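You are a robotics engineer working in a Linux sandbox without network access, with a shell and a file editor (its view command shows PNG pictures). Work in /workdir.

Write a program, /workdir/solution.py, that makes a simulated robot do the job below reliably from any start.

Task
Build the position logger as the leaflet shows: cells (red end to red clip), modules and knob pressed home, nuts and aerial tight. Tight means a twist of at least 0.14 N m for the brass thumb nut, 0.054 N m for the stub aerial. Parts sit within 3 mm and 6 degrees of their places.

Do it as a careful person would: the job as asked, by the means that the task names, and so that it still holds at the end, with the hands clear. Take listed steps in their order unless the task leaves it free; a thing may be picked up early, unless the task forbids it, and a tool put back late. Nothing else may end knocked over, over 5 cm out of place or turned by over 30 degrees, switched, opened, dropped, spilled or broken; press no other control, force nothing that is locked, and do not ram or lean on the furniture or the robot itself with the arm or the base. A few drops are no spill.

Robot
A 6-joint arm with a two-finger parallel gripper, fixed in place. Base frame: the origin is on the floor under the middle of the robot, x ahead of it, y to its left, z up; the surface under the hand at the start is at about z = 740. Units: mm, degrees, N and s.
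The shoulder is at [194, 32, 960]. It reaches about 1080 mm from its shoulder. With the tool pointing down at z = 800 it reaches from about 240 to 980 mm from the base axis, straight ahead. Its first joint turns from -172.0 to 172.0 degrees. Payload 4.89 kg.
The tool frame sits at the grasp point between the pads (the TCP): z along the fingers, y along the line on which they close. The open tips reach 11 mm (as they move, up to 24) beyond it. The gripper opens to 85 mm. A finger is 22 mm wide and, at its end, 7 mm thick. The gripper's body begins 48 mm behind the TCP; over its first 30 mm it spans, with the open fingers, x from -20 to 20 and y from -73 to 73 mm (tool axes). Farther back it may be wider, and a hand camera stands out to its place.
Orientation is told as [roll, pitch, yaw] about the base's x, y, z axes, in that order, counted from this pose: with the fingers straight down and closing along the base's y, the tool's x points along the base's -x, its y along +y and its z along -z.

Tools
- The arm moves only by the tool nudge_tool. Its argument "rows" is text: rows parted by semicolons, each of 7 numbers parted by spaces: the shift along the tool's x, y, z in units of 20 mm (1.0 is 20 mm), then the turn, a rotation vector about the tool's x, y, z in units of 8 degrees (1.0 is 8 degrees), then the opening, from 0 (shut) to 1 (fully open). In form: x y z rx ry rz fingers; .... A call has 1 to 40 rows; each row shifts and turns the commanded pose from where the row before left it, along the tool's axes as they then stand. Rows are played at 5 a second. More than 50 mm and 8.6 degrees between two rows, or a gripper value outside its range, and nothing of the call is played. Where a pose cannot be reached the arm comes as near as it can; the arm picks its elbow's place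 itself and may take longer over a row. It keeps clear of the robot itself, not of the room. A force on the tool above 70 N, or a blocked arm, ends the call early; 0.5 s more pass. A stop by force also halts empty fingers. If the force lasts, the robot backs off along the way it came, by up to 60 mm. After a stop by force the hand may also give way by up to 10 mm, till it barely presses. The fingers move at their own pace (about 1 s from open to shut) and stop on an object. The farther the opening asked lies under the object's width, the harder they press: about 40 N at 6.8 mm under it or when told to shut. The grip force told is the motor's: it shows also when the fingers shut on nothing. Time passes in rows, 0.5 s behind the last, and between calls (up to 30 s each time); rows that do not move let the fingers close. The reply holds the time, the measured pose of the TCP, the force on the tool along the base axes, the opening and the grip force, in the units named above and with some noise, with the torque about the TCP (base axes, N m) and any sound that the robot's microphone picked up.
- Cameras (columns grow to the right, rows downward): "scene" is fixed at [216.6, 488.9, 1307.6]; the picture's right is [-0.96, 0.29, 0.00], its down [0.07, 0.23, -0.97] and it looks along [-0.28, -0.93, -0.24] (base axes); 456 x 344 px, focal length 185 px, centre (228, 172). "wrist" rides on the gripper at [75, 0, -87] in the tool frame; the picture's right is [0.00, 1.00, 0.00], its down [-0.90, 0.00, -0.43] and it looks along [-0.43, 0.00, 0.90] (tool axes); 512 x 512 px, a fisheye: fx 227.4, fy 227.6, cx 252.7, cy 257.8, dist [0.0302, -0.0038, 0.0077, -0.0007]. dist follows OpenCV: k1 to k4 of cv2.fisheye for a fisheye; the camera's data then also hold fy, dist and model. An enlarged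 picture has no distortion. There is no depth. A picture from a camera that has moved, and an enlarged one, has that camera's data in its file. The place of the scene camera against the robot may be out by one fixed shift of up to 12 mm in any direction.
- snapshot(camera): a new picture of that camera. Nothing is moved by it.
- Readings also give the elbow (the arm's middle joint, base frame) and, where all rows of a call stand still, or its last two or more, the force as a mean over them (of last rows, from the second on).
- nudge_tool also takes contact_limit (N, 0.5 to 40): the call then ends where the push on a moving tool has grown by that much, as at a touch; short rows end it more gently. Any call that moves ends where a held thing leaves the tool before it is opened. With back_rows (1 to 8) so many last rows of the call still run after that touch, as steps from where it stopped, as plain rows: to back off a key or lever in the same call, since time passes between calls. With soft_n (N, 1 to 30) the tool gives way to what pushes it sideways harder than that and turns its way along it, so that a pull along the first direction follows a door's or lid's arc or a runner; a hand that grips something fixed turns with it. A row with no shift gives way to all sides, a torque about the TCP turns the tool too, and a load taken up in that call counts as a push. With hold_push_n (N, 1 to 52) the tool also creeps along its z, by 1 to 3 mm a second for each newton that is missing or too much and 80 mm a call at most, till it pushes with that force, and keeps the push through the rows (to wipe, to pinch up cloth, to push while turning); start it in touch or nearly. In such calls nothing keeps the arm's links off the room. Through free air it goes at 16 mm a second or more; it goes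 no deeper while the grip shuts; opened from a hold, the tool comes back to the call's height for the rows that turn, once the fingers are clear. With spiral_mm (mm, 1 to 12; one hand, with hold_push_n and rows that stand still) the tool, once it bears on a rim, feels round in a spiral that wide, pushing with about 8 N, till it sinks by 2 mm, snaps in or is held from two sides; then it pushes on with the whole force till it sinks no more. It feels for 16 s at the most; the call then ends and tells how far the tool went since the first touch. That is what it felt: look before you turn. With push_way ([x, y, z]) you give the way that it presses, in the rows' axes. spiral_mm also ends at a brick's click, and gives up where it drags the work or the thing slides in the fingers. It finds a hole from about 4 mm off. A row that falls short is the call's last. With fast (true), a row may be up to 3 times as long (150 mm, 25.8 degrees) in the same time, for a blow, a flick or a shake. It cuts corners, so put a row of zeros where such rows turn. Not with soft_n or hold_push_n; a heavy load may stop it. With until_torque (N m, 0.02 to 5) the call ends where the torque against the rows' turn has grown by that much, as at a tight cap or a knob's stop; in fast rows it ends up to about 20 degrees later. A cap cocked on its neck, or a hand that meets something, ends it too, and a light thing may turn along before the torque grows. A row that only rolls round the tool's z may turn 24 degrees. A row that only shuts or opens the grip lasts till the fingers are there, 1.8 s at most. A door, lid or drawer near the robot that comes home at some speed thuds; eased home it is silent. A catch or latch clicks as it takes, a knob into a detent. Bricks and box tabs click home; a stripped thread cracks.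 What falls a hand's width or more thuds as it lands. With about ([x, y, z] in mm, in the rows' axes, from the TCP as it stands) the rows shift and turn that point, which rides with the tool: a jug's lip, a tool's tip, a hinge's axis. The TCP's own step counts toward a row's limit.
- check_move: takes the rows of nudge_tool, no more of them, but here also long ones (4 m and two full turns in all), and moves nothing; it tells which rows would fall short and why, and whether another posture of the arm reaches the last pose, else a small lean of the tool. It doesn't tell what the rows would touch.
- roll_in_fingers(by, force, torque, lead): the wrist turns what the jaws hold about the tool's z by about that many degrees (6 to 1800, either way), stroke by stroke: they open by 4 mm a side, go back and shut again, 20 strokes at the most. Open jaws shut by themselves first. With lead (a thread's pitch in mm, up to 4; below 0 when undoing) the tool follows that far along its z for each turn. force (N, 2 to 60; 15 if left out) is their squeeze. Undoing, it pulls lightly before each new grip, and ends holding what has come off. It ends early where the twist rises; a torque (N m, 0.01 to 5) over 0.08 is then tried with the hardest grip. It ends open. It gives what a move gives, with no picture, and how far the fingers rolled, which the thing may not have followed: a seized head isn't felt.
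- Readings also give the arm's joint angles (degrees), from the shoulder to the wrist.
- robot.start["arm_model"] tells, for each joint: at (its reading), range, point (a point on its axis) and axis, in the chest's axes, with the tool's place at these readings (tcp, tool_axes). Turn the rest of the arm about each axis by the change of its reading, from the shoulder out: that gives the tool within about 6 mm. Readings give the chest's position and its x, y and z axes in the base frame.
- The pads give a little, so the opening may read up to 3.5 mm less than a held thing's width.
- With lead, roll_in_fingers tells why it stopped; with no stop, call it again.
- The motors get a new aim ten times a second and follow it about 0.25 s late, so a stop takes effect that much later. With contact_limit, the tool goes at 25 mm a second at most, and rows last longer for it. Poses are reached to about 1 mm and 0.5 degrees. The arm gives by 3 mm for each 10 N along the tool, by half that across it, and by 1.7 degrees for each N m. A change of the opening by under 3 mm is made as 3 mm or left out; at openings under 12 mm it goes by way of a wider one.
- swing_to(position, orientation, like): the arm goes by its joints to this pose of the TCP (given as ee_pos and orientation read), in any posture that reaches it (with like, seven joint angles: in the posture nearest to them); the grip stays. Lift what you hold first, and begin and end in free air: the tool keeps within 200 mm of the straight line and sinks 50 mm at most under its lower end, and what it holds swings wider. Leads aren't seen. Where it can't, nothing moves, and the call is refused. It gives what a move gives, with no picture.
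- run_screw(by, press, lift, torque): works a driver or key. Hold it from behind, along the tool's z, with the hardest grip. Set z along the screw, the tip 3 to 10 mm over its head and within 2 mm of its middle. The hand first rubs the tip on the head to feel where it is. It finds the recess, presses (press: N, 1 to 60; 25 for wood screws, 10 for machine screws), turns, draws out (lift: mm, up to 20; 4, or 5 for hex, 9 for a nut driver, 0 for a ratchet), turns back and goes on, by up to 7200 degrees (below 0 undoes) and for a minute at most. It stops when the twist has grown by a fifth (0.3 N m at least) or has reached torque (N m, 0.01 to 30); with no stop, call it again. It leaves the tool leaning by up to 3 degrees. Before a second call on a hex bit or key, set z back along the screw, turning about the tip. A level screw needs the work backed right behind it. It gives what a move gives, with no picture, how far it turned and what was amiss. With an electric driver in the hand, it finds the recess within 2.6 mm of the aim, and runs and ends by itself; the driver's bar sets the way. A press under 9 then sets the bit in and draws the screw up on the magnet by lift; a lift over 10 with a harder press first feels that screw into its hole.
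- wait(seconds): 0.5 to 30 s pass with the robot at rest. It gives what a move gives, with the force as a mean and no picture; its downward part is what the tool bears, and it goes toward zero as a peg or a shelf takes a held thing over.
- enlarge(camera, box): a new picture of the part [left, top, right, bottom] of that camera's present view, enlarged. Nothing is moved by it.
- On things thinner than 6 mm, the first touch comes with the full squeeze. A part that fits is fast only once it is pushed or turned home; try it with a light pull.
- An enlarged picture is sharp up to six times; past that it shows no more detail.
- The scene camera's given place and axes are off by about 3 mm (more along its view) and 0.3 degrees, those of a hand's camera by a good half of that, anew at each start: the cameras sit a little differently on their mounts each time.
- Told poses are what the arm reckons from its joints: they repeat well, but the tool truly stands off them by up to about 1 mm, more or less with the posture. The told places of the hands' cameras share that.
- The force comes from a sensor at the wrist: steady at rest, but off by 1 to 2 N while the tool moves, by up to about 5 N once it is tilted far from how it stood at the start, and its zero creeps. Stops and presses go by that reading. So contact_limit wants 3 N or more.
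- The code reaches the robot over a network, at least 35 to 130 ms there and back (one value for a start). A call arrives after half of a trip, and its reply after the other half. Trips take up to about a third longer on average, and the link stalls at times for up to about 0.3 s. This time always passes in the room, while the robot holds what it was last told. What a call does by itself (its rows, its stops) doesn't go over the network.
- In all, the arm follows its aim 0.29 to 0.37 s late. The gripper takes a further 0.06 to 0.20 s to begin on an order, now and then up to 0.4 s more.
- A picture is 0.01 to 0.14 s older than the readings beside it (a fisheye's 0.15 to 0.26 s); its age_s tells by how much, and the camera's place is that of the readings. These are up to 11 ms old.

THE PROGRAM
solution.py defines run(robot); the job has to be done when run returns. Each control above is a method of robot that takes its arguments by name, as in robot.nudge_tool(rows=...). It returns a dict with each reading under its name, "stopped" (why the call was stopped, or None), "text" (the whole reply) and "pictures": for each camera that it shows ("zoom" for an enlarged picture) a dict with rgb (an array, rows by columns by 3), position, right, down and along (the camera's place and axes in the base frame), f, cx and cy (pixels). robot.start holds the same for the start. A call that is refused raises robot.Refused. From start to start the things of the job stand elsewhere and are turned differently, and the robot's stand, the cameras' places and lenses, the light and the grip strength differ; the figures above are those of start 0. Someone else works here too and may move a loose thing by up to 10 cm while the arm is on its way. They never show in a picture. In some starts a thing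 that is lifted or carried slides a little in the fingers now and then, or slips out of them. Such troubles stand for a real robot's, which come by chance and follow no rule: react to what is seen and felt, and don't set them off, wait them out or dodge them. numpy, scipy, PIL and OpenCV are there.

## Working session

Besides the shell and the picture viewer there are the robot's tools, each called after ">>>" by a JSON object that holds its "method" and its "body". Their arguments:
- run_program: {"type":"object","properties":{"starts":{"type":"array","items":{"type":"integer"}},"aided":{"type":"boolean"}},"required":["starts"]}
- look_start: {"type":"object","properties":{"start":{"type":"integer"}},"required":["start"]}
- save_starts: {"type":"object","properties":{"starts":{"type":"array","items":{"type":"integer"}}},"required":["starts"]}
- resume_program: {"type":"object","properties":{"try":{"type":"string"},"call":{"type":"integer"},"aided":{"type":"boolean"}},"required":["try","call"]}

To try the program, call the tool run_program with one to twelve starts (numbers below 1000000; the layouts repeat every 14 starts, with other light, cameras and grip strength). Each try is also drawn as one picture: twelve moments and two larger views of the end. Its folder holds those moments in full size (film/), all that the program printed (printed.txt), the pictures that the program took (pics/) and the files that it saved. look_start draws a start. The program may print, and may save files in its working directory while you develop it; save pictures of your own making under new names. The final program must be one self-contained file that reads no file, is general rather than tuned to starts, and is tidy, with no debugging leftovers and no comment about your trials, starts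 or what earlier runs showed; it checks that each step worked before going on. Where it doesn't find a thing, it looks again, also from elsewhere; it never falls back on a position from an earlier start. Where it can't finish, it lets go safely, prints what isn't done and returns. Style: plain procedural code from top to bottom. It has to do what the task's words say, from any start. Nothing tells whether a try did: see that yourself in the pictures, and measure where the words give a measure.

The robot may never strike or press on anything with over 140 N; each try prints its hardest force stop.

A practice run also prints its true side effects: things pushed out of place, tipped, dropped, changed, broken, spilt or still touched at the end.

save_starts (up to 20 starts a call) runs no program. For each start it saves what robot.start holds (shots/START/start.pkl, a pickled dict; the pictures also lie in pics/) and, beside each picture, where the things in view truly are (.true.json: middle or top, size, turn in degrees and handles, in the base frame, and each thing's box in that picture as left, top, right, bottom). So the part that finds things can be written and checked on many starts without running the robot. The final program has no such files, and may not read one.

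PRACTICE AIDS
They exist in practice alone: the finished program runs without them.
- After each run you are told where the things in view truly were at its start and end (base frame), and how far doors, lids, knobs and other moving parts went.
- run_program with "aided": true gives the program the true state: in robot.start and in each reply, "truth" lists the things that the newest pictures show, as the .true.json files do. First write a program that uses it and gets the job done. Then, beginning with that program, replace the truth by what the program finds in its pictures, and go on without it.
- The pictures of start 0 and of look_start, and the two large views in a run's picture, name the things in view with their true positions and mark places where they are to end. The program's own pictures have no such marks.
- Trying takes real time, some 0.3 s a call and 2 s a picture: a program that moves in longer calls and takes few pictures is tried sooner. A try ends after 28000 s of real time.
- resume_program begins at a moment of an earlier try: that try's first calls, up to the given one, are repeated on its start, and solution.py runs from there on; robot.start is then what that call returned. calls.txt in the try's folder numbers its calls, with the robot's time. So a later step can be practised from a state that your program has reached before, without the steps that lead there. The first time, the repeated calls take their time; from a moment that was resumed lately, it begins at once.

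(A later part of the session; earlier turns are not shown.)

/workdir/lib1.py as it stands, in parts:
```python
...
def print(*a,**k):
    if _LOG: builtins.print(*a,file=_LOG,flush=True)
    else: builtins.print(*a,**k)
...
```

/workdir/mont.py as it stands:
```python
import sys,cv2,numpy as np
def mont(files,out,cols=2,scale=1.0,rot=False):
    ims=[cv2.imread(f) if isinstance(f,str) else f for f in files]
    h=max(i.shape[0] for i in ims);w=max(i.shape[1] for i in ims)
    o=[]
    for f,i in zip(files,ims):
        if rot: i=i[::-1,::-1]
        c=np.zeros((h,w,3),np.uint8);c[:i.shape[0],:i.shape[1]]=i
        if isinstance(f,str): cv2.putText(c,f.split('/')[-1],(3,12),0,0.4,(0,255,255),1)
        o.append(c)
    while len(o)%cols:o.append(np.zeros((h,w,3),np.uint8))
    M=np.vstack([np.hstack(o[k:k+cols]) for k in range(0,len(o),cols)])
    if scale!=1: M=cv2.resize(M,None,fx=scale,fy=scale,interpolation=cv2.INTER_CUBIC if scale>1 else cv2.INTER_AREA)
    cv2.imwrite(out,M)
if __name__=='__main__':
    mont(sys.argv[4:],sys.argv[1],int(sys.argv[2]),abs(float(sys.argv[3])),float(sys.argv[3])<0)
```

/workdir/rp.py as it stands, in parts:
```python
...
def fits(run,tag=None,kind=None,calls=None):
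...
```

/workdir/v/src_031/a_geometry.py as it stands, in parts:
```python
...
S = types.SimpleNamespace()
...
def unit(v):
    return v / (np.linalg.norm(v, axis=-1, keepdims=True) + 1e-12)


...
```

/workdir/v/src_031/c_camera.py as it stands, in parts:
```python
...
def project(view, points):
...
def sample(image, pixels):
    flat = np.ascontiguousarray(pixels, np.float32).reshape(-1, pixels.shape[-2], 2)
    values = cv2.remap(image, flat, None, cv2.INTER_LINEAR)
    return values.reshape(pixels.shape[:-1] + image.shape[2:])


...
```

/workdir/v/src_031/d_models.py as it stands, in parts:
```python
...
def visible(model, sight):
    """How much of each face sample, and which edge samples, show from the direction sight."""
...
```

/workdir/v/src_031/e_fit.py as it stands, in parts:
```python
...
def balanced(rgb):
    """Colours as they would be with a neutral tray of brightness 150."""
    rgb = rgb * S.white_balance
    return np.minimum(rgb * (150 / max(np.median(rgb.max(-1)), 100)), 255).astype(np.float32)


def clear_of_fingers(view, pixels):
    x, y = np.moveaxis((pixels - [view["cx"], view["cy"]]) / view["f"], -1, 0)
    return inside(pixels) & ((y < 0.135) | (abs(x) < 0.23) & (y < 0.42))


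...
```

```bash
cd /workdir; awk '/STEP 16/{p=1} p' runs/031_start100/out.txt | cut -c1-260 | head -90
```

```text
1212 1973s STEP 16 nut real 2716 
1224 1985s identify [  22.13 -222.64  750.07] nut [  22.2 -222.4  749.9] tilt 90 s567 e0.49 c1.57 lead 251 [o082]
1224 1985s set down: tilt 0.00 lean -30.00 room 1.65 at [-152.  -31.  750.] 
1224 1985s pick lean 59.66 width 19.10 opening 27.10 cost 6.84 grasp [-14.15   0.    28.01] 
1233 2000s gap 18.70 F [3.5, 3.4, 2.9] 
1234 2002s set down: tilt 0.00 lean -30.00 room 2.21 at [-152.  -31.  750.] 
1235 2002s !! check 0 11 would fall short: row 1 (row 1: the arm would meet the robot's body; short by 27.0 mm and 0.0 degrees; another posture of the arm reaches the last pos [-50.  28. 146. 204.  88.  -4.] 
1236 2002s !! check 90 17 would fall short: row 1 (row 1: the arm would meet the robot's body; short by 27.0 mm and 0.0 degrees; another posture of the arm reaches the last pos [-50.  28. 146. 204.  88.  -4.] 
1237 2002s !! check 180 23 would fall short: row 1 (row 1: the arm would meet the robot's body; short by 26.0 mm and 0.0 degrees; another posture of the arm reaches the last pos [-50.  28. 146. 204.  88.  -4.] 
1237 2002s set down: tilt 0.00 lean -30.00 room 2.21 at [-152.  -31.  750.] 
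1238 2002s !! check 0 11 would fall short: row 1 (row 1: the arm would meet the robot's body; short by 27.0 mm and 0.0 degrees; another posture of the arm reaches the last pos [-39.  28. 140. 193. 107.  33.] 
1239 2002s !! check 90 17 would fall short: row 1 (row 1: the arm would meet the robot's body; short by 27.0 mm and 0.0 degrees; another posture of the arm reaches the last pos [-39.  28. 140. 193. 107.  33.] 
1240 2002s !! check 180 23 would fall short: row 1 (row 1: the arm would meet the robot's body; short by 26.0 mm and 0.0 degrees; another posture of the arm reaches the last pos [-39.  28. 140. 193. 107.  33.] 
1240 2002s set down: tilt 0.00 lean -30.00 room 2.21 at [-152.  -31.  750.] 
1241 2002s !! check 0 13 would fall short: row 1, 2 (row 1: the arm would meet the robot's body; short by 28.0 mm and 0.0 degrees; another posture of the arm reaches the last  [-61.  25. 147. 193.  69. -42.] 
1242 2002s !! check 90 16 would fall short: row 1 (row 1: the arm would meet the robot's body; short by 27.0 mm and 0.0 degrees; another posture of the arm reaches the last pos [-61.  25. 147. 193.  69. -42.] 
1243 2002s !! check 180 22 would fall short: row 1 (row 1: the arm would meet the robot's body; short by 26.0 mm and 0.0 degrees; another posture of the arm reaches the last pos [-61.  25. 147. 193.  69. -42.] 
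1243 2002s set down: tilt 0.00 lean -30.00 room 2.21 at [-152.  -31.  750.] 
1244 2002s !! check 0 12 would fall short: row 1 (row 1: the arm would meet the robot's body; short by 27.0 mm and 0.0 degrees; another posture of the arm reaches the last pos [-33.  27. 130. 167. 118.  70.] 
1245 2002s !! check 90 17 would fall short: row 1 (row 1: the arm would meet the robot's body; short by 27.0 mm and 0.0 degrees; another posture of the arm reaches the last pos [-33.  27. 130. 167. 118.  70.] 
1246 2002s !! check 180 23 would fall short: row 1 (row 1: the arm would meet the robot's body; short by 26.0 mm and 0.0 degrees; another posture of the arm reaches the last pos [-33.  27. 130. 167. 118.  70.] 
1246 2002s set down: tilt 0.00 lean -30.00 room 2.21 at [-152.  -31.  750.] 
1247 2002s !! check 0 18 would fall short: row 1, 2 (row 1: the arm would meet the robot's body; short by 27.0 mm and 0.0 degrees; another posture of the arm reaches the last  [-66.  21. 140. 166.  60. -79.] 
1248 2002s !! check 90 18 would fall short: row 1 (row 1: the arm would meet the robot's body; short by 27.0 mm and 0.0 degrees; another posture of the arm reaches the last pos [-66.  21. 140. 166.  60. -79.] 
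1249 2002s !! check 180 22 would fall short: row 1 (row 1: the arm would meet the robot's body; short by 27.0 mm and 0.0 degrees; another posture of the arm reaches the last pos [-66.  21. 140. 166.  60. -79.] 
1250 2002s in hand nut slide -0.41 y 0.31 turn 1.25 edge 0.42 gap 18.70 [o083]
1252 2007s down 23.70 touch [3.2, 2.4, 3.4] 
1255 2009s !! check 0 9 would fall short: row 1 (row 1: the arm would meet the robot's body; short by 9.0 mm and 0.0 degrees; another posture of the arm reaches the last pose [-74.  10. 132. 149.  95.  33.] 
1256 2009s !! check 90 9 would fall short: row 1 (row 1: the arm would meet the robot's body; short by 21.0 mm and 0.0 degrees; another posture of the arm reaches the last pos [-74.  10. 132. 149.  95.  33.] 
1257 2009s !! check 180 12 would fall short: row 1 (row 1: the arm would meet the robot's body; short by 26.0 mm and 0.0 degrees; another posture of the arm reaches the last pos [-74.  10. 132. 149.  95.  33.] 
1258 2009s !! check 0 9 would fall short: row 1 (row 1: the arm would meet the robot's body; short by 21.0 mm and 0.0 degrees; another posture of the arm reaches the last pos [-71.  -1. 131. 138.  96.  37.] 
1259 2009s !! check 90 9 would fall short: row 1 (row 1: the arm would meet the robot's body; short by 21.0 mm and 0.0 degrees; another posture of the arm reaches the last pos [-71.  -1. 131. 138.  96.  37.] 
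1260 2009s !! check 180 13 would fall short: row 1 (row 1: the arm would meet the robot's body; short by 21.0 mm and 0.0 degrees; another posture of the arm reaches the last pos [-71.  -1. 131. 138.  96.  37.] 
1261 2009s !! check 0 10 would fall short: row 1 (row 1: the arm would meet the robot's body; short by 21.0 mm and 0.0 degrees; another posture of the arm reaches the last pos [-67.   5. 139. 158. 103.  40.] 
1262 2009s !! check 90 10 would fall short: row 1 (row 1: the arm would meet the robot's body; short by 21.0 mm and 0.0 degrees; another posture of the arm reaches the last pos [-67.   5. 139. 158. 103.  40.] 
1263 2009s !! check 180 13 would fall short: row 1 (row 1: the arm would meet the robot's body; short by 21.0 mm and 0.0 degrees; another posture of the arm reaches the last pos [-67.   5. 139. 158. 103.  40.] 
1264 2009s !! check 0 8 would fall short: row 1 (row 1: the arm would meet the robot's body; short by 9.0 mm and 0.0 degrees; another posture of the arm reaches the last pose [-78.  10. 125. 134.  90.  30.] 
1265 2009s !! check 90 8 would fall short: row 1 (row 1: the arm would meet the robot's body; short by 21.0 mm and 0.0 degrees; another posture of the arm reaches the last pos [-78.  10. 125. 134.  90.  30.] 
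1266 2009s !! check 180 12 would fall short: row 1 (row 1: the arm would meet the robot's body; short by 26.0 mm and 0.0 degrees; another posture of the arm reaches the last pos [-78.  10. 125. 134.  90.  30.] 
1267 2009s !! check 0 8 would fall short: row 1, 2 (row 1: the arm would meet the robot's body; short by 21.0 mm and 0.0 degrees; another posture of the arm reaches the last  [-80.  -2. 136. 144.  90.  -1.] 
1268 2009s !! check 90 9 would fall short: row 1 (row 1: the arm would meet the robot's body; short by 21.0 mm and 0.0 degrees; another posture of the arm reaches the last pos [-80.  -2. 136. 144.  90.  -1.] 
1269 2009s !! check 180 13 would fall short: row 1 (row 1: the arm would meet the robot's body; short by 21.0 mm and 0.0 degrees; another posture of the arm reaches the last pos [-80.  -2. 136. 144.  90.  -1.] 
1270 2009s !! check 0 10 would fall short: row 1 (row 1: the arm would meet the robot's body; short by 21.0 mm and 0.0 degrees; another posture of the arm reaches the last pos [-67.  12. 127. 144. 104.  71.] 
1271 2009s !! check 90 10 would fall short: row 1 (row 1: the arm would meet the robot's body; short by 21.0 mm and 0.0 degrees; another posture of the arm reaches the last pos [-67.  12. 127. 144. 104.  71.] 
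1272 2009s !! check 180 12 would fall short: row 1 (row 1: the arm would meet the robot's body; short by 26.0 mm and 0.0 degrees; another posture of the arm reaches the last pos [-67.  12. 127. 144. 104.  71.] 
1273 2009s !! check 0 9 would fall short: row 1, 2 (row 1: the arm would meet the robot's body; short by 21.0 mm and 0.0 degrees; another posture of the arm reaches the last  [-66. -12. 128. 123.  96.  41.] 
1274 2009s !! check 90 11 would fall short: row 1 (row 1: the arm would meet the robot's body; short by 21.0 mm and 0.0 degrees; another posture of the arm reaches the last pos [-66. -12. 128. 123.  96.  41.] 
1275 2009s !! check 180 15 would fall short: row 1 (row 1: the arm would meet the robot's body; short by 21.0 mm and 0.0 degrees; another posture of the arm reaches the last pos [-66. -12. 128. 123.  96.  41.] 
1276 2009s !! check 0 9 would fall short: row 1, 2 (row 1: the arm would meet the robot's body; short by 21.0 mm and 0.0 degrees; another posture of the arm reaches the last  [-74. -12. 134. 131.  93.  19.] 
1277 2009s !! check 90 10 would fall short: row 1 (row 1: the arm would meet the robot's body; short by 21.0 mm and 0.0 degrees; another posture of the arm reaches the last pos [-74. -12. 134. 131.  93.  19.] 
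1278 2009s !! check 180 14 would fall short: row 1 (row 1: the arm would meet the robot's body; short by 21.0 mm and 0.0 degrees; another posture of the arm reaches the last pos [-74. -12. 134. 131.  93.  19.] 
1278 2009s TROUBLE the arm finds no view of the place 
1281 2013s !! check 0 15 would fall short: row 1 (row 1: the arm would meet the robot's body; short by 20.0 mm and 0.0 degrees; another posture of the arm reaches the last pos [-53.  23.  93. 108. 101. -52.] 
1282 2013s !! check 90 15 would fall short: row 1 (row 1: the arm would meet the robot's body; short by 20.0 mm and 0.0 degrees; another posture of the arm reaches the last pos [-53.  23.  93. 108. 101. -52.] 
1283 2013s !! check 180 16 would fall short: row 1 (row 1: the arm would meet the robot's body; short by 20.0 mm and 0.0 degrees; another posture of the arm reaches the last pos [-53.  23.  93. 108. 101. -52.] 
1284 2013s !! check 0 16 would fall short: row 1 (row 1: the arm would meet the robot's body; short by 20.0 mm and 0.0 degrees; another posture of the arm reaches the last pos [-59.  17. 103. 118.  93. -59.] 
1285 2013s !! check 90 16 would fall short: row 1 (row 1: the arm would meet the robot's body; short by 20.0 mm and 0.0 degrees; another posture of the arm reaches the last pos [-59.  17. 103. 118.  93. -59.] 
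1286 2013s !! check 180 16 would fall short: row 1 (row 1: the arm would meet the robot's body; short by 20.0 mm and 0.0 degrees; another posture of the arm reaches the last pos [-59.  17. 103. 118.  93. -59.] 
1287 2013s !! check 0 14 would fall short: row 1 (row 1: the arm would meet the robot's body; short by 20.0 mm and 0.0 degrees; another posture of the arm reaches the last pos [-48.  30.  82.  96. 107. -45.] 
1288 2013s !! check 90 14 would fall short: row 1 (row 1: the arm would meet the robot's body; short by 20.0 mm and 0.0 degrees; another posture of the arm reaches the last pos [-48.  30.  82.  96. 107. -45.] 
1289 2013s !! check 180 16 would fall short: row 1 (row 1: the arm would meet the robot's body; short by 20.0 mm and 0.0 degrees; another posture of the arm reaches the last pos [-48.  30.  82.  96. 107. -45.] 
1290 2013s !! check 0 15 would fall short: row 1 (row 1: the arm would meet the robot's body; short by 20.0 mm and 0.0 degrees; another posture of the arm reaches the last pos [-55.  15.  84.  91. 101. -54.] 
1291 2013s !! check 90 15 would fall short: row 1 (row 1: the arm would meet the robot's body; short by 20.0 mm and 0.0 degrees; another posture of the arm reaches the last pos [-55.  15.  84.  91. 101. -54.] 
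1292 2013s !! check 180 17 would fall short: row 1 (row 1: the arm would meet the robot's body; short by 20.0 mm and 0.0 degrees; another posture of the arm reaches the last pos [-55.  15.  84.  91. 101. -54.] 
1293 2013s !! check 0 13 would fall short: row 1 (row 1: the arm would meet the robot's body; short by 20.0 mm and 0.0 degrees; another posture of the arm reaches the last pos [-57.  13.  94. 101.  96. -42.] 
1294 2013s !! check 90 13 would fall short: row 1 (row 1: the arm would meet the robot's body; short by 20.0 mm and 0.0 degrees; another posture of the arm reaches the last pos [-57.  13.  94. 101.  96. -42.] 
1295 2013s !! check 180 16 would fall short: row 1 (row 1: the arm would meet the robot's body; short by 20.0 mm and 0.0 degrees; another posture of the arm reaches the last pos [-57.  13.  94. 101.  96. -42.] 
1296 2013s !! check 0 16 would fall short: row 1 (row 1: the arm would meet the robot's body; short by 20.0 mm and 0.0 degrees; another posture of the arm reaches the last pos [-66.  11. 113. 126.  84. -66.] 
1297 2013s !! check 90 16 would fall short: row 1 (row 1: the arm would meet the robot's body; short by 20.0 mm and 0.0 degrees; another posture of the arm reaches the last pos [-66.  11. 113. 126.  84. -66.] 
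1298 2013s !! check 180 16 would fall short: row 1 (row 1: the arm would meet the robot's body; short by 20.0 mm and 0.0 degrees; another posture of the arm reaches the last pos [-66.  11. 113. 126.  84. -66.] 
1299 2013s !! check 0 8 would fall short: row 1 (row 1: the arm would meet the robot's body; short by 20.0 mm and 0.0 degrees; another posture of the arm reaches the last pos [-57.  24.  90. 101.  89.   3.] 
1300 2013s !! check 90 12 would fall short: row 1 (row 1: the arm would meet the robot's body; short by 20.0 mm and 0.0 degrees; another posture of the arm reaches the last pos [-57.  24.  90. 101.  89.   3.] 
1301 2013s !! check 180 16 would fall short: row 1 (row 1: the arm would meet the robot's body; short by 20.0 mm and 0.0 degrees; another posture of the arm reaches the last pos [-57.  24.  90. 101.  89.   3.] 
1302 2013s !! check 0 22 would fall short: row 1 (row 1: the arm would meet the robot's body; short by 20.0 mm and 0.0 degrees; another posture of the arm reaches the last pos [ -52.   19.  103.  127.  102. -113.] 
1303 2013s !! check 90 22 would fall short: row 1 (row 1: the arm would meet the robot's body; short by 20.0 mm and 0.0 degrees; another posture of the arm reaches the last pos [ -52.   19.  103.  127.  102. -113.] 
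1304 2013s !! check 180 22 would fall short: row 1 (row 1: the arm would meet the robot's body; short by 20.0 mm and 0.0 degrees; another posture of the arm reaches the last pos [ -52.   19.  103.  127.  102. -113.] 
1304 2013s TROUBLE the arm finds no view of the place 
1306 2017s !! short out of reach, approached as far as the arm can: row 1 (row 1: the arm would meet the robot's body; short by 4.0 mm and 0.0 degrees) [-109.7, 29.8, 0.0, 132.9, 131.9, 35.9, 53.4] 
1307 2017s !! off [0.  0.  8.3] [-109.7, 30.5, 0.0, 132.9, 132.6, 35.8, 53.4] 
1307 2018s TROUBLE the arm fell short 
1309 2020s !! short out of reach, approached as far as the arm can: row 2 (row 2: the arm would meet the robot's body; short by 4.0 mm and 0.0 degrees) [-109.7, 29.8, 0.0, 132.9, 131.9, 35.9, 53.4] 
1310 2020s !! off [0.2 0.  7.9] [-109.7, 30.5, 0.0, 132.9, 132.6, 35.8, 53.4] 
1310 2022s TROUBLE the arm fell short 
1312 2024s !! short out of reach, approached as far as the arm can: row 2 (row 2: the arm would meet the robot's body; short by 4.0 mm and 0.0 degrees) [-109.7, 29.8, 0.0, 132.9, 131.9, 35.9, 53.5] 
1313 2024s !! off [-0.1  0.1  7.7] [-109.7, 30.5, 0.0, 132.9, 132.6, 35.8, 53.4] 
1313 2025s TROUBLE the arm fell short 
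1315 2027s !! short out of reach, approached as far as the arm can: row 2 (row 2: the arm would meet the robot's body; short by 4.0 mm and 0.0 degrees) [-109.6, 29.8, 0.0, 133.0, 132.1, 35.8, 53.6] 
1316 2027s !! off [-1.9 -1.1  7.9] [-109.5, 30.4, 0.0, 133.1, 133.0, 35.7, 53.7] 
1316 2028s TROUBLE the arm fell short 
1318 2031s !! short out of reach, approached as far as the arm can: row 3 (row 3: the arm would meet the robot's body; short by 4.0 mm and 0.0 degrees) [-109.5, 29.4, 0.0, 133.1, 132.0, 35.7, 53.7] 
```

```bash
cd /workdir && cut -c1-200 runs/031_start110/out.txt | head -150
```

```text
1 0s sighting wrist 0.75 328.00 730.00 
4 8s board 0.78 325.00 733.00 312 
28 32s board 0.81 [325.63 735.33   0.18 314.83] [ 0.8  -1.22 -4.24  0.21  0.2  -0.22] 
28 32s STEP 0 cell real 31 
88 91s identify [ -70.49 -116.2   757.99] cell [ -71.  -116.6  759.1] tilt 90 s620 e0.59 c0.24 lead 620 [o001]
97 104s identify [332.89  23.19 747.99] radio [333.1  22.8 747.1] tilt 1 s1342 e0.78 c1.80 lead 1342 [o002]
106 117s identify [ 324.34 -100.03  747.97] controller [ 322.6 -101.6  752.1] tilt 29 s1643 e0.56 c1.94 lead 1643 [o003]
115 130s identify [ -69.32 -162.2   757.96] cell [ -69.2 -162.5  758.7] tilt 90 s604 e0.66 c0.12 lead 604 [o004]
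124 143s identify [ 177.88 -232.19  747.96] knob [ 177.9 -232.9  747.5] tilt 0 s577 e0.59 c1.51 lead 577 [o005]
133 154s identify [150.36  14.07 757.93] receiver [151.3  14.4 757.8] tilt 1 s1445 e0.62 c1.94 lead 1562 [o006]
142 166s identify [ -94.3  -225.99  747.95] pillar [ -94.9 -226.1  745.5] tilt 89 s410 e0.66 c1.16 lead 410 [o007]
151 177s identify [ -63.7  -216.06  747.93] nut [ -63.6 -214.5  748.9] tilt 55 s569 e0.52 c1.38 lead 569 [o008]
160 188s identify [ 27.55 -93.44 757.93] nut [ 27.7 -93.  756.7] tilt 2 s575 e0.53 c1.55 lead 575 [o009]
169 199s identify [ 252.23 -112.7   757.91] encoder [ 256.  -118.1  759.1] tilt 109 s712 e0.53 c1.04 lead 712 [o010]
178 211s identify [235.61 -52.56 757.85] screen [235.6 -53.5 756.5] tilt 1 s2096 e0.72 c1.59 lead 2096 [o011]
187 222s identify [ 274.39 -231.56  747.85] nut [ 275.  -232.6  747. ] tilt 0 s681 e0.56 c1.91 lead 681 [o012]
196 233s identify [190.38 108.76 747.72] charger [190.  107.3 747.4] tilt 1 s1035 e0.62 c1.75 lead 1035 [o013]
205 244s identify [-239.14  -55.35  757.7 ] handle [-237.5  -63.6  773.2] tilt 1 s1146 e0.56 c1.18 lead 1146 [o014]
214 254s cover twins [(3530, np.float64(0.41)), (-749, np.float64(0.08))] [-7.57 22.49 -0.96] [o015]
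223 264s identify [ -14.09 -199.69  757.75] nut [ -14.9 -201.4  757. ] tilt 1 s625 e0.51 c1.88 lead 625 [o016]
232 274s identify [  94.81 -161.1   757.92] pillar [  92.9 -159.   761.3] tilt 180 s356 e0.57 c1.61 lead 356 [o017]
241 284s identify [-160.48 -207.47  747.81] pillar [-164.8 -202.8  761.5] tilt 180 s366 e0.59 c1.58 lead 366 [o018]
250 295s identify [ 177.29 -160.    757.69] aerial [ 179.9 -172.8  777.5] tilt 0 s667 e0.54 c1.74 lead 667 [o019]
259 304s identify [240.92 -25.23 757.91] compass [239.5 -42.9 756.5] tilt 76 s-87 e0.31 c-0.30 lead -87 [o020]
268 314s identify [ 256.94 -193.5   757.77] pillar [ 253.8 -196.7  761.6] tilt 180 s365 e0.58 c1.69 lead 365 [o021]
277 323s identify [313.22  21.6  747.43] compass [335.3  22.7 753. ] tilt 129 s-354 e0.27 c-1.92 lead -354 [o022]
286 333s identify [312.42 -86.06 747.74] compass [318.6 -85.2 751.3] tilt 108 s-281 e0.15 c-1.44 lead -281 [o023]
295 341s identify [313.4   -1.98 747.57] compass [317.3  14.9 752.8] tilt 97 s-265 e0.18 c-1.14 lead -265 [o024]
304 350s identify [121.26 123.94 747.55] compass [122.9 121.8 746.7] tilt 0 s178 e0.64 c-0.83 lead 178 [o025]
313 358s identify [178.42 185.7  747.26] compass [172.8 185.8 754.3] tilt 114 s-145 e0.33 c-1.72 lead -145 [o026]
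322 368s identify [354.59  98.38 747.25] compass [361.2 112.1 747.8] tilt 83 s-430 e0.19 c-1.84 lead -430 [o027]
322 368s survey 26 ['compass'] 
418 456s identify [122.15 123.53 747.66] compass [122.7 121.9 746.3] tilt 0 s196 e0.66 c-0.84 lead 196 [o028]
427 466s identify [242.39 -24.89 757.76] compass [239.6 -42.5 753.4] tilt 76 s-153 e0.31 c-0.32 lead -153 [o029]
436 476s identify [-187.04 -128.92  757.59] compass [-187.4 -119.8  761.1] tilt 83 s-184 e0.21 c-0.82 lead -184 [o030]
445 486s identify [230.98 211.42 747.28] compass [228.2 209.7 752.1] tilt 93 s-362 e0.22 c-1.83 lead -362 [o031]
454 496s identify [362.08  96.16 747.24] compass [361.1 112.  749.3] tilt 80 s-401 e0.22 c-1.83 lead -401 [o032]
463 506s identify [-169.49  156.62  747.78] compass [-165.5  147.9  747.1] tilt 50 s-308 e0.24 c-1.92 lead -308 [o033]
472 514s identify [-174.49  169.76  747.4 ] compass [-165.8  150.7  744.4] tilt 52 s-360 e0.26 c-1.94 lead -360 [o034]
472 514s survey 7 ['compass'] 
481 526s identify [ -71.02 -116.62  759.1 ] cell [ -70.9 -116.5  758.6] tilt 89 s512 e0.62 c0.07 lead 751 [o035]
538 580s identify [ -70.56 -116.12  757.99] cell [ -70.9 -116.5  758.8] tilt 90 s549 e0.59 c0.15 lead 549 [o036]
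547 591s identify [241.46 -25.26 757.91] compass [235.5 -41.9 755.9] tilt 76 s-125 e0.29 c-0.34 lead -125 [o037]
556 599s identify [313.54  16.74 747.47] compass [316.9  13.7 750. ] tilt 71 s-327 e0.19 c-1.37 lead -327 [o038]
565 609s identify [313.7  -86.26 747.74] compass [318.3 -85.4 751.4] tilt 108 s-287 e0.14 c-1.38 lead -287 [o039]
574 618s identify [312.73  42.42 747.31] compass [318.1  39.6 755.6] tilt 62 s-384 e0.18 c-1.55 lead -384 [o040]
583 626s identify [121.28 123.98 747.55] compass [122.7 122.  746.3] tilt 1 s182 e0.64 c-0.83 lead 182 [o041]
592 634s identify [177.95 185.06 747.27] compass [176.4 187.5 751.7] tilt 119 s-196 e0.27 c-1.76 lead -196 [o042]
601 644s identify [354.85  98.71 747.26] compass [361.3 112.5 748.4] tilt 85 s-402 e0.19 c-1.86 lead -402 [o043]
601 644s survey 8 ['compass'] 
697 732s identify [122.31 123.74 747.65] compass [122.9 122.  746.4] tilt 1 s190 e0.66 c-0.86 lead 190 [o044]
706 742s identify [242.07 -24.65 757.77] compass [240.4 -43.1 755.8] tilt 76 s-106 e0.31 c-0.30 lead -106 [o045]
715 752s identify [-186.89 -128.63  757.59] compass [-183.8 -119.7  761.8] tilt 82 s-165 e0.20 c-0.78 lead -165 [o046]
724 762s identify [231.55 211.37 747.28] compass [227.2 212.7 750.9] tilt 94 s-409 e0.18 c-1.83 lead -409 [o047]
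733 772s identify [362.36  96.8  747.24] compass [361.5 112.5 746.7] tilt 82 s-422 e0.21 c-1.81 lead -422 [o048]
742 781s identify [-174.57  168.39  747.41] compass [-169.5  168.3  752.6] tilt 129 s-321 e0.19 c-1.90 lead -321 [o049]
742 781s survey 6 ['compass'] 
751 793s identify [ -70.94 -116.46  758.8 ] cell [ -71.1 -116.5  758.6] tilt 90 s517 e0.61 c0.08 lead 768 [o050]
808 848s identify [ -70.44 -116.2   757.99] cell [ -70.9 -116.5  758.6] tilt 89 s579 e0.60 c0.17 lead 579 [o051]
817 859s identify [240.87 -25.41 757.91] compass [242.2 -42.7 754.1] tilt 78 s-142 e0.29 c-0.19 lead -142 [o052]
826 867s identify [313.16  15.37 747.47] compass [316.3  17.5 749.6] tilt 104 s-387 e0.17 c-1.23 lead -387 [o053]
835 877s identify [312.51 -86.59 747.74] compass [314.6 -87.1 754.6] tilt 111 s-319 e0.12 c-1.35 lead -319 [o054]
844 885s identify [312.88  42.8  747.3 ] compass [319.   39.9 756.9] tilt 63 s-356 e0.21 c-1.58 lead -356 [o055]
853 894s identify [122.19 123.76 747.55] compass [122.7 122.  746.4] tilt 1 s192 e0.65 c-0.85 lead 192 [o056]
862 902s identify [178.35 184.64 747.26] compass [178.2 187.3 752.3] tilt 117 s-170 e0.28 c-1.82 lead -170 [o057]
871 912s identify [354.58  98.1  747.25] compass [361.2 112.8 747.9] tilt 84 s-425 e0.19 c-1.84 lead -425 [o058]
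871 912s survey 8 ['compass'] 
967 1000s identify [122.55 123.84 747.65] compass [122.7 122.  746.3] tilt 1 s182 e0.65 c-0.87 lead 182 [o059]
976 1009s identify [242.19 -24.58 757.77] compass [237.7 -42.5 757. ] tilt 76 s-113 e0.30 c-0.39 lead -113 [o060]
985 1019s identify [313.58 -86.83 747.98] compass [313.7 -86.3 749.8] tilt 109 s-353 e0.12 c-1.33 lead -353 [o061]
994 1029s identify [-186.82 -128.56  757.6 ] compass [-183.6 -120.   761.7] tilt 83 s-173 e0.22 c-0.88 lead -173 [o062]
1003 1040s identify [231.34 212.27 747.27] compass [227.5 214.5 752.1] tilt 94 s-390 e0.18 c-1.81 lead -390 [o063]
1012 1050s identify [361.23  98.17 747.23] compass [361.5 112.5 749.5] tilt 81 s-405 e0.22 c-1.83 lead -405 [o064]
1021 1060s identify [-174.39  169.34  747.39] compass [-166.5  153.8  740.6] tilt 55 s-399 e0.28 c-1.93 lead -399 [o065]
1021 1060s survey 7 ['compass'] 
1030 1072s identify [ -70.88 -116.48  758.62] cell [ -71.  -116.5  758.8] tilt 89 s520 e0.61 c0.09 lead 764 [o066]
1030 1072s TROUBLE no cell was found 
1089 1129s identify [ -70.01 -116.13  757.99] cell [ -71.  -116.6  759. ] tilt 90 s576 e0.58 c0.21 lead 576 [o067]
1098 1138s identify [241.46 -25.26 757.91] compass [242.9 -42.5 753.2] tilt 77 s-161 e0.29 c-0.21 lead -161 [o068]
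1107 1147s identify [313.46  15.42 747.47] compass [317.5  15.4 752.7] tilt 102 s-276 e0.19 c-1.18 lead -276 [o069]
1116 1156s identify [314.92 -85.62 747.74] compass [316.3 -84.5 750.9] tilt 108 s-320 e0.19 c-1.43 lead -320 [o070]
1125 1165s identify [121.36 123.69 747.56] compass [122.8 121.9 746.4] tilt 1 s182 e0.64 c-0.84 lead 182 [o071]
1134 1173s identify [178.13 185.21 747.25] compass [172.3 186.6 753.2] tilt 117 s-186 e0.24 c-1.68 lead -186 [o072]
1143 1183s identify [355.01  98.48 747.24] compass [361.7 112.5 749.2] tilt 80 s-419 e0.21 c-1.85 lead -419 [o073]
1143 1183s survey 7 ['compass'] 
1239 1272s identify [122.39 123.66 747.65] compass [122.9 121.9 746.9] tilt 0 s165 e0.62 c-0.83 lead 165 [o074]
1248 1282s identify [242.38 -24.54 757.76] compass [234.1 -40.6 752.3] tilt 76 s-94 e0.35 c-0.27 lead -94 [o075]
1257 1292s identify [-186.46 -129.48  757.6 ] compass [-179.2 -119.9  761.8] tilt 83 s-177 e0.20 c-0.83 lead -177 [o076]
1266 1304s identify [312.31 -87.45 747.98] compass [319.8 -84.5 752.1] tilt 108 s-271 e0.17 c-1.51 lead -271 [o077]
1275 1314s identify [-185.17 -159.98  757.5 ] compass [-182.6 -166.6  756.6] tilt 89 s-500 e0.09 c-2.00 lead -500 [o078]
1284 1324s identify [231.91 212.03 747.28] compass [227.2 213.2 750.3] tilt 95 s-453 e0.16 c-1.82 lead -453 [o079]
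1293 1334s identify [362.15  97.36 747.22] compass [361.  112.1 747.3] tilt 82 s-435 e0.20 c-1.82 lead -435 [o080]
1302 1345s identify [-174.59  170.56  747.39] compass [-164.2  148.2  747.4] tilt 53 s-319 e0.24 c-1.97 lead -319 [o081]
1302 1345s survey 8 ['compass'] 
1311 1357s identify [ -71.02 -116.59  758.96] cell [ -71.  -116.3  758.5] tilt 89 s508 e0.61 c0.06 lead 758 [o082]
1368 1413s identify [ -70.31 -115.91  757.99] cell [ -70.9 -116.5  758.8] tilt 89 s573 e0.60 c0.17 lead 573 [o083]
1377 1424s identify [240.56 -25.72 757.91] compass [235.1 -41.6 754.5] tilt 75 s-91 e0.33 c-0.32 lead -91 [o084]
1386 1433s identify [313.15  17.93 747.46] compass [317.2  13.2 750.6] tilt 102 s-367 e0.16 c-1.23 lead -367 [o085]
1395 1442s identify [308.75 -89.07 753.  ] compass [310.5 -99.4 754. ] tilt 73 s-472 e0.15 c-1.60 lead -472 [o086]
1404 1452s identify [121.58 123.76 747.55] compass [123.  121.9 746.5] tilt 1 s192 e0.65 c-0.83 lead 192 [o087]
1413 1460s identify [ 56.72 180.96 747.29] compass [ 59.8 181.  751.3] tilt 120 s-305 e0.17 c-1.90 lead -305 [o088]
1422 1468s identify [178.04 185.07 747.26] compass [172.4 186.4 752.7] tilt 116 s-176 e0.25 c-1.69 lead -176 [o089]
1431 1478s identify [354.28  98.22 747.25] compass [361.6 113.6 749.5] tilt 85 s-373 e0.18 c-1.85 lead -373 [o090]
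1431 1478s survey 8 ['compass'] 
1527 1569s identify [122.23 123.62 747.65] compass [122.7 122.1 746. ] tilt 1 s153 e0.64 c-0.92 lead 153 [o091]
1536 1579s identify [242.45 -24.96 757.76] compass [239.5 -42.8 755.2] tilt 76 s-102 e0.32 c-0.27 lead -102 [o092]
1545 1589s identify [-187.05 -129.04  757.6 ] compass [-183.9 -120.   761.4] tilt 83 s-189 e0.20 c-0.86 lead -189 [o093]
1554 1600s identify [231.99 211.83 747.29] compass [227.8 212.4 751. ] tilt 96 s-412 e0.20 c-1.86 lead -412 [o094]
1563 1609s identify [361.86  96.43 747.23] compass [356.9 128.1 757.3] tilt 120 s-341 e0.08 c-1.01 lead -341 [o095]
1572 1620s identify [-174.09  170.24  747.41] compass [-170.1  166.   755.4] tilt 135 s-405 e0.13 c-1.92 lead -405 [o096]
1572 1620s survey 6 ['compass'] 
1581 1631s identify [ -70.89 -116.49  758.8 ] cell [ -70.9 -116.5  758.7] tilt 89 s482 e0.60 c0.06 lead 751 [o097]
1638 1687s identify [ -70.67 -116.32  757.99] cell [ -70.9 -116.4  758.9] tilt 90 s476 e0.58 c0.07 lead 476 [o098]
1647 1698s identify [240.1  -25.4  757.91] compass [240.1 -43.1 758.8] tilt 78 s-142 e0.22 c-0.30 lead -142 [o099]
1656 1706s identify [313.14  21.85 747.43] compass [330.6  21.  759.8] tilt 77 s-405 e0.24 c-1.89 lead -405 [o100]
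1665 1716s identify [313.7  -86.28 747.74] cell [241.8 -84.6 774.4] tilt 139 s-352 e-0.00 c0.01 lead -352 [o101]
1674 1726s identify [121.93 123.72 747.56] compass [122.9 122.  746.6] tilt 0 s249 e0.66 c-0.66 lead 249 [o102]
1683 1735s identify [ -90.93 -116.42  757.48] cell [ -70.6 -116.6  759.1] tilt 89 s324 e0.46 c0.07 lead 324 [o103]
1692 1745s identify [178.27 185.63 747.25] compass [182.1 185.7 755.3] tilt 116 s-207 e0.28 c-1.89 lead -207 [o104]
1701 1756s identify [354.86  99.57 747.24] cell [375.7 120.2 759. ] tilt 63 s-211 e0.07 c0.07 lead -211 [o105]
1701 1756s survey 8 ['cell', 'compass'] 
1797 1845s identify [ -70.59 -115.95  757.94] cell [ -71.1 -116.4  758.8] tilt 89 s494 e0.61 c0.05 lead 494 [o106]
1806 1854s identify [122.32 123.68 747.66] compass [122.8 122.2 746.1] tilt 1 s235 e0.66 c-0.70 lead 235 [o107]
1815 1865s identify [242.82 -24.75 757.76] compass [237.9 -42.3 755.7] tilt 76 s-129 e0.31 c-0.35 lead -129 [o108]
1824 1875s identify [-187.09 -128.83  757.59] compass [-182.8 -121.   762.5] tilt 94 s-177 e0.24 c-1.03 lead -177 [o109]
1833 1887s identify [312.47 -87.59 747.98] compass [313.7 -86.3 750.6] tilt 110 s-330 e0.11 c-1.30 lead -330 [o110]
1842 1897s identify [ -88.86 -116.34  757.57] cell [ -70.9 -116.4  758.8] tilt 89 s306 e0.49 c0.00 lead 306 [o111]
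1851 1908s identify [231.04 212.4  747.28] compass [228.  215.7 752.7] tilt 92 s-366 e0.20 c-1.83 lead -366 [o112]
1860 1918s identify [362.51  96.29 747.24] cell [374.5 117.7 756.6] tilt 77 s-169 e0.07 c0.08 lead -169 [o113]
1869 1929s identify [-174.44  170.81  747.38] cell [-243.6  188.   792.6] tilt 122 s-357 e0.00 c0.00 lead -357 [o114]
1869 1929s survey 9 ['cell', 'compass'] 
1878 1942s identify [ -69.22 -162.46  758.74] cell [ -69.  -162.6  759.3] tilt 91 s566 e0.64 c0.10 lead 736 [o115]
1878 1942s pick lean 1.21 width 18.30 opening 26.30 cost 0.92 grasp [-18.14   0.    32.  ] 
1887 1956s gap 18.20 F [1.6, 0.8, -1.6] 
1891 1963s in hand cell slide 0.92 y 0.18 turn 2.97 edge 0.61 gap 18.20 [o116]
1898 1977s    touch w1.80 [ 0.07 -0.25  7.37] F [1.6, 0.7, -0.9] gap 18.20 
1899 1978s    light [ 0.07 -0.53  1.97] F [-2.1, -5.0, 8.2] gap 18.20 heard: snap 
1900 1981s    unload [ 0.07 -0.39  2.07] F [-0.5, -2.8, 1.1] gap 18.20 
1912 1993s seated cell [-0.21 -0.44  0.94] turned 2.35 edge 0.55 col 0.52 snap True [o117]
1912 1993s STEP 1 cell real 1677 
1972 2050s identify [ -70.05 -116.21  757.99] cell [ -70.9 -116.5  758.7] tilt 89 s918 e0.61 c0.59 lead 918 [o118]
1981 2061s identify [ 321.66 -124.68  747.99] compass [ 324.7 -111.   753.2] tilt 84 s-132 e0.28 c-1.03 lead -132 [o119]
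1990 2069s identify [241.21 -25.11 757.91] compass [239.6 -42.4 754.9] tilt 77 s-105 e0.32 c-0.26 lead -105 [o120]
1999 2077s identify [313.03  24.71 747.41] compass [316.5  16.8 749. ] tilt 108 s-417 e0.15 c-1.23 lead -417 [o121]
2008 2086s identify [121.04 123.91 747.56] compass [122.9 122.  746.4] tilt 0 s173 e0.63 c-0.84 lead 173 [o122]
2017 2094s identify [178.72 184.75 747.27] compass [172.8 186.1 754.1] tilt 115 s-154 e0.33 c-1.71 lead -154 [o123]
2026 2104s identify [356.78 100.25 747.23] compass [361.5 112.5 749.6] tilt 80 s-408 e0.21 c-1.85 lead -408 [o124]
2026 2104s survey 7 ['compass'] 
2122 2194s identify [ 319.82 -126.09  747.85] compass [ 324.5 -111.4  751.7] tilt 84 s-183 e0.26 c-1.16 lead -183 [o125]
2131 2204s identify [122.45 123.54 747.66] compass [122.8 122.  746.6] tilt 1 s200 e0.66 c-0.84 lead 200 [o126]
```

```bash
cd /workdir && python mont.py /tmp/m.png 1 1 runs/031_start110/o025.jpg runs/031_start110/o035.jpg runs/031_start110/o013.jpg runs/031_start110/o118.jpg && ls runs/031_start110 | head; ls runs/031_start110/pics | wc -l; cat rp.py
```

```text
calls.txt
film
film.png
fits.pkl
map1021.png
map1143.png
map1302.png
map1431.png
map1572.png
map1701.png
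2884
"""replay of run logs"""
import glob,json,pickle,time,os,sys
for f in sorted(glob.glob('/workdir/src/[a-i]_*.py')): exec(compile(''.join('\n' if l.rstrip().endswith('#D') else l.replace('#F ','') for l in open(f)),f,'exec'))
from mont import mont
np.set_printoptions(precision=2,suppress=True,linewidth=200)
S.paints={k:paint_table(v) for k,v in PAINTS.items()}
class M(dict):
    def __missing__(self,k): self[k]=build_model(SOLIDS[k]); return self[k]
S.models=M(); S.kit=kit_heights(); S.kinds=[k for k,_ in STEPS]
S.board_area = grown((S.kit >= BOARD) & rectangle(0, 0, 240, 170), 5)
def state(run,step=0):
    kept,calls=pickle.load(open(f'/workdir/runs/{run}/step{step}.pkl','rb'))
    kept['clutter']=cv2.imdecode(kept['clutter'],-1).astype(np.float32); vars(S).update(kept); update_heights()
def fits(run,tag=None,kind=None,calls=None):
    state(run)
    d=f'/workdir/runs/{run}'
    idx={}
    for f in glob.glob(d+'/pics/*_zoom.json'):
        idx[int(os.path.basename(f).split('_')[0])]=f[:-5]+'.png'
    shots=[int(l.split()[0]) for l in open(d+'/calls.txt') if 'enlarge' in l]
    files=[idx[k] for k in sorted(idx)]
    idx=dict(zip(shots[::-1],files[::-1])); ks=sorted(idx)
    for call,t,views,pose,held,meas in pickle.load(open(d+'/fits.pkl','rb')):
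        if tag and not t.startswith(tag) or kind and pose['kind'] not in kind.split() or calls and call not in calls: continue
        mine=[k for k in ks if k<=call][-len(views):]
        V=[dict(v,rgb=cv2.imread(idx[k])[:,:,::-1].copy()) for v,k in zip(views,mine)]
        yield types.SimpleNamespace(call=call,tag=t,views=V,pose=types.SimpleNamespace(**pose),held=held and types.SimpleNamespace(**held),tool=meas)
def draw(view,pose,half=None,size=300,kind=None):
    m=S.models[kind or pose.kind]; c=project(view,pose.middle); half=half or min((m.radius+5)*view['f']/np.linalg.norm(pose.middle-view['eye']),256); k=size/2/half
    im=cv2.warpAffine(view['rgb'][:,:,::-1].copy(),np.array([[k,0,size/2-k*c[0]],[0,k,size/2-k*c[1]]]),(size,size),flags=cv2.INTER_CUBIC)
    e=visible(m,unit(view['eye']-pose.middle)@pose.axes)[1]>0
    for p in ((project(view,m.edges[e]@pose.axes.T+pose.origin)-c)*k+size/2)[::2]: cv2.circle(im,(int(p[0]*4),int(p[1]*4)),3,(255,0,255),-1,cv2.LINE_AA,2)
    return im
def describe(p):
    return f"{p.kind} {on_board(p.middle).round(1)} tilt {angle(p.axes[:, 2], Z):.0f} s{p.score:.0f} e{p.edge:.2f} c{p.colour:.2f} lead {getattr(p,'lead',0):.0f}"
def shots(run):
    d=f'/workdir/runs/{run}'
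    files=sorted(glob.glob(d+'/pics/*_zoom.json'),key=lambda f:int(os.path.basename(f).split('_')[0]))
    calls=[int(l.split()[0]) for l in open(d+'/calls.txt') if 'enlarge' in l]
    return dict(zip(calls[::-1],files[::-1]))
def view_of(run,call):
    f=shots(run)[call]; j={k:np.array(v) for k,v in json.load(open(f)).items()}
    return calibrated(dict(j,f=float(j['f']),cx=float(j['cx']),cy=float(j['cy']),rgb=cv2.imread(f[:-5]+'.png')[:,:,::-1].copy()))
```

View /tmp/m.png

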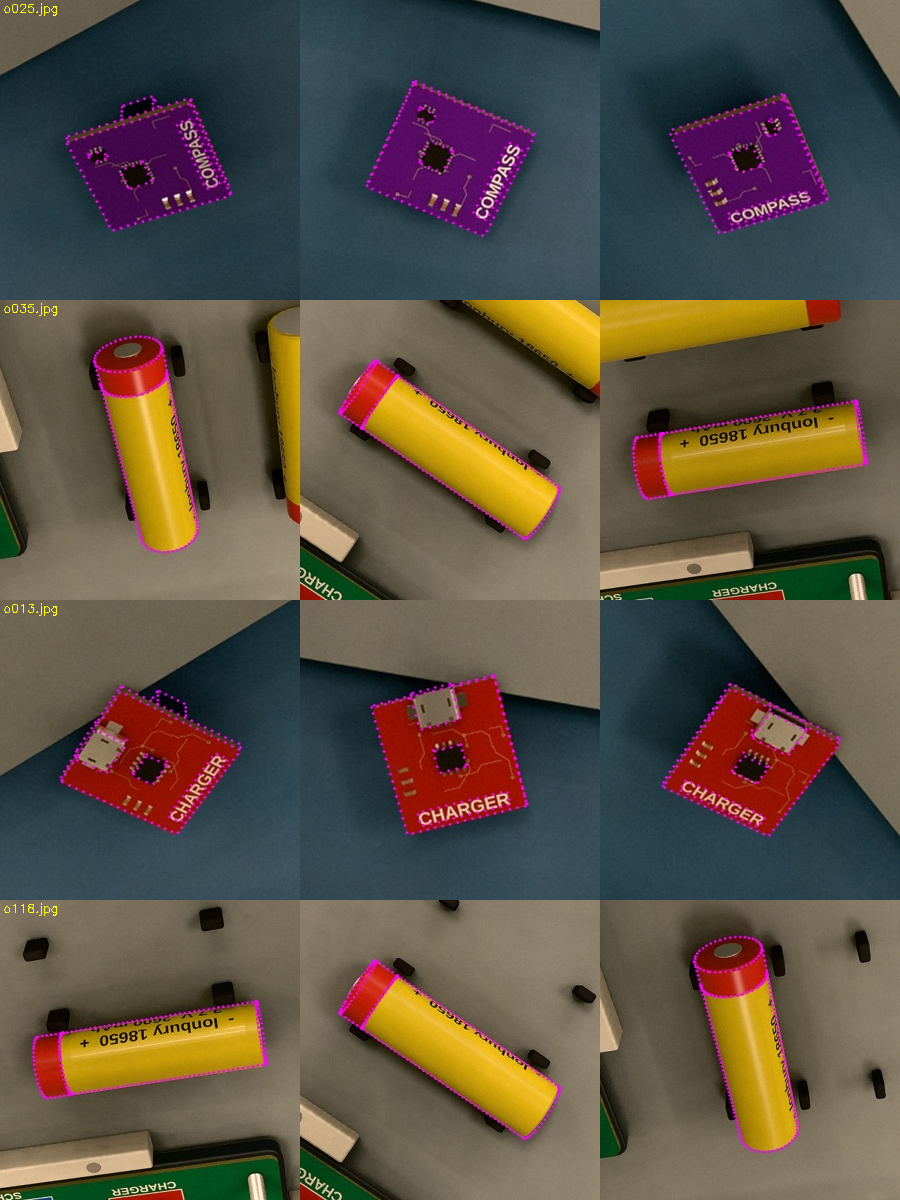

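```bash
cd /workdir && ls runs | tr '\n' ' '; cat > t40.py <<'EOF'
from rp import *
# collect per-paint colours from convincing/edge-good fits of all runs
out={}
runs=[os.path.basename(d) for d in sorted(glob.glob('runs/0*')) if os.path.exists(d+'/fits.pkl') and os.path.exists(d+'/step0.pkl') and os.path.basename(d)[:3] in ('015','018','025','031')]
for run in runs:
    try:
        rec=[]
        for f in fits(run):
            p=f.pose
            if not f.tag.startswith(('identify','seated')) or p.edge<0.42 or (f.tag.startswith('identify') and p.score<100): continue
            if sum(r[0]==p.kind for r in rec)>=8: continue
            m=S.models[p.kind]
            cols={}
            for v in f.views:
                w=visible(m,unit(v['eye']-p.middle)@p.axes)[0]>0.3
                px=project(v,m.points[w]@p.axes.T+p.origin)
                ok=clear_of_fingers(v,px)
                c=sample(balanced(v['rgb']),px)
                for i,name in enumerate(m.paints):
                    k=(m.paint[w]==i)&ok
                    if k.sum()>10: cols.setdefault(str(name),[]).append(c[k][::3])
            rec.append((p.kind,f.tag,f.call,p.edge,p.colour,{k:np.concatenate(v) for k,v in cols.items()}))
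        out[run]=(S.white_balance,rec); print(run,S.white_balance,len(rec),flush=True)
    except Exception as e: print(run,'ERR',e)
pickle.dump(out,open('/tmp/cols.pkl','wb'))
EOF
time python t40.py
```

```text
002_start1 003_start1 004_start1 005_start1 006_start1 007_start1 008_start0 009_start0 010_start0 011_start1 011_start2 011_start3 011_start5 012_start0 012_start10 012_start11 012_start12 012_start13 012_start4 012_start6 012_start7 012_start8 012_start9 013_start0 014_start1 014_start2 015_start0 015_start1 015_start2 015_start3 015_start4 015_start5 015_start6 015_start7 016_start3 017_start2 017_start6 018_start10 018_start11 018_start12 018_start13 018_start14 018_start17 018_start8 018_start9 019_start12 020_start12 021_start12 022_start3 022_start8 023_start3 024_start3 025_start100 025_start101 025_start102 025_start103 025_start104 025_start105 025_start106 025_start107 025_start108 025_start109 025_start110 025_start111 026_start109 030_start109 030_start5016 030_start5019 030_start5057 030_start7 031_start100 031_start101 031_start105 031_start107 031_start109 031_start110 031_start112 031_start113 015_start0 [1.03 0.98 0.99] 48
015_start1 [0.96 0.98 1.07] 59
015_start2 [0.96 0.96 1.09] 63
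015_start4 [0.99 0.98 1.04] 55
015_start5 [0.99 0.98 1.04] 59
015_start6 [0.95 0.98 1.08] 53
015_start7 [0.95 0.97 1.09] 55
018_start10 [1.02 0.97 1.01] 56
018_start11 [0.99 0.98 1.03] 55
018_start12 [0.99 0.97 1.04] 51
018_start13 [1.01 0.99 1.  ] 58
018_start14 [0.97 0.98 1.05] 57
018_start17 [1.   0.98 1.03] 59
018_start8 [0.98 0.96 1.06] 56
018_start9 [0.97 0.99 1.04] 56
025_start100 [0.97 0.98 1.05] 0
025_start101 [0.94 0.98 1.09] 45
025_start102 [1.05 0.97 0.98] 56
025_start103 [0.98 0.97 1.06] 59
025_start104 [0.95 0.97 1.08] 53
025_start105 ERR [Errno 2] No such file or directory: '/workdir/runs/025_start105/calls.txt'
025_start106 [0.96 0.97 1.08] 58
025_start107 ERR [Errno 2] No such file or directory: '/workdir/runs/025_start107/calls.txt'
025_start108 [0.95 0.98 1.08] 55
025_start110 [0.89 0.98 1.17] 0
025_start111 [1.   0.98 1.02] 59
031_start100 [0.97 0.98 1.05] 53
031_start101 [0.94 0.98 1.09] 59
031_start105 [0.95 0.99 1.07] 57
031_start107 [0.98 0.97 1.06] 58
031_start109 [1.01 0.97 1.02] 57
031_start110 [0.89 0.98 1.17] 38
031_start112 [0.97 0.99 1.05] 61
031_start113 [0.98 0.98 1.04] 57
real	2m28.702s
user	2m14.956s
sys	0m8.784s
```

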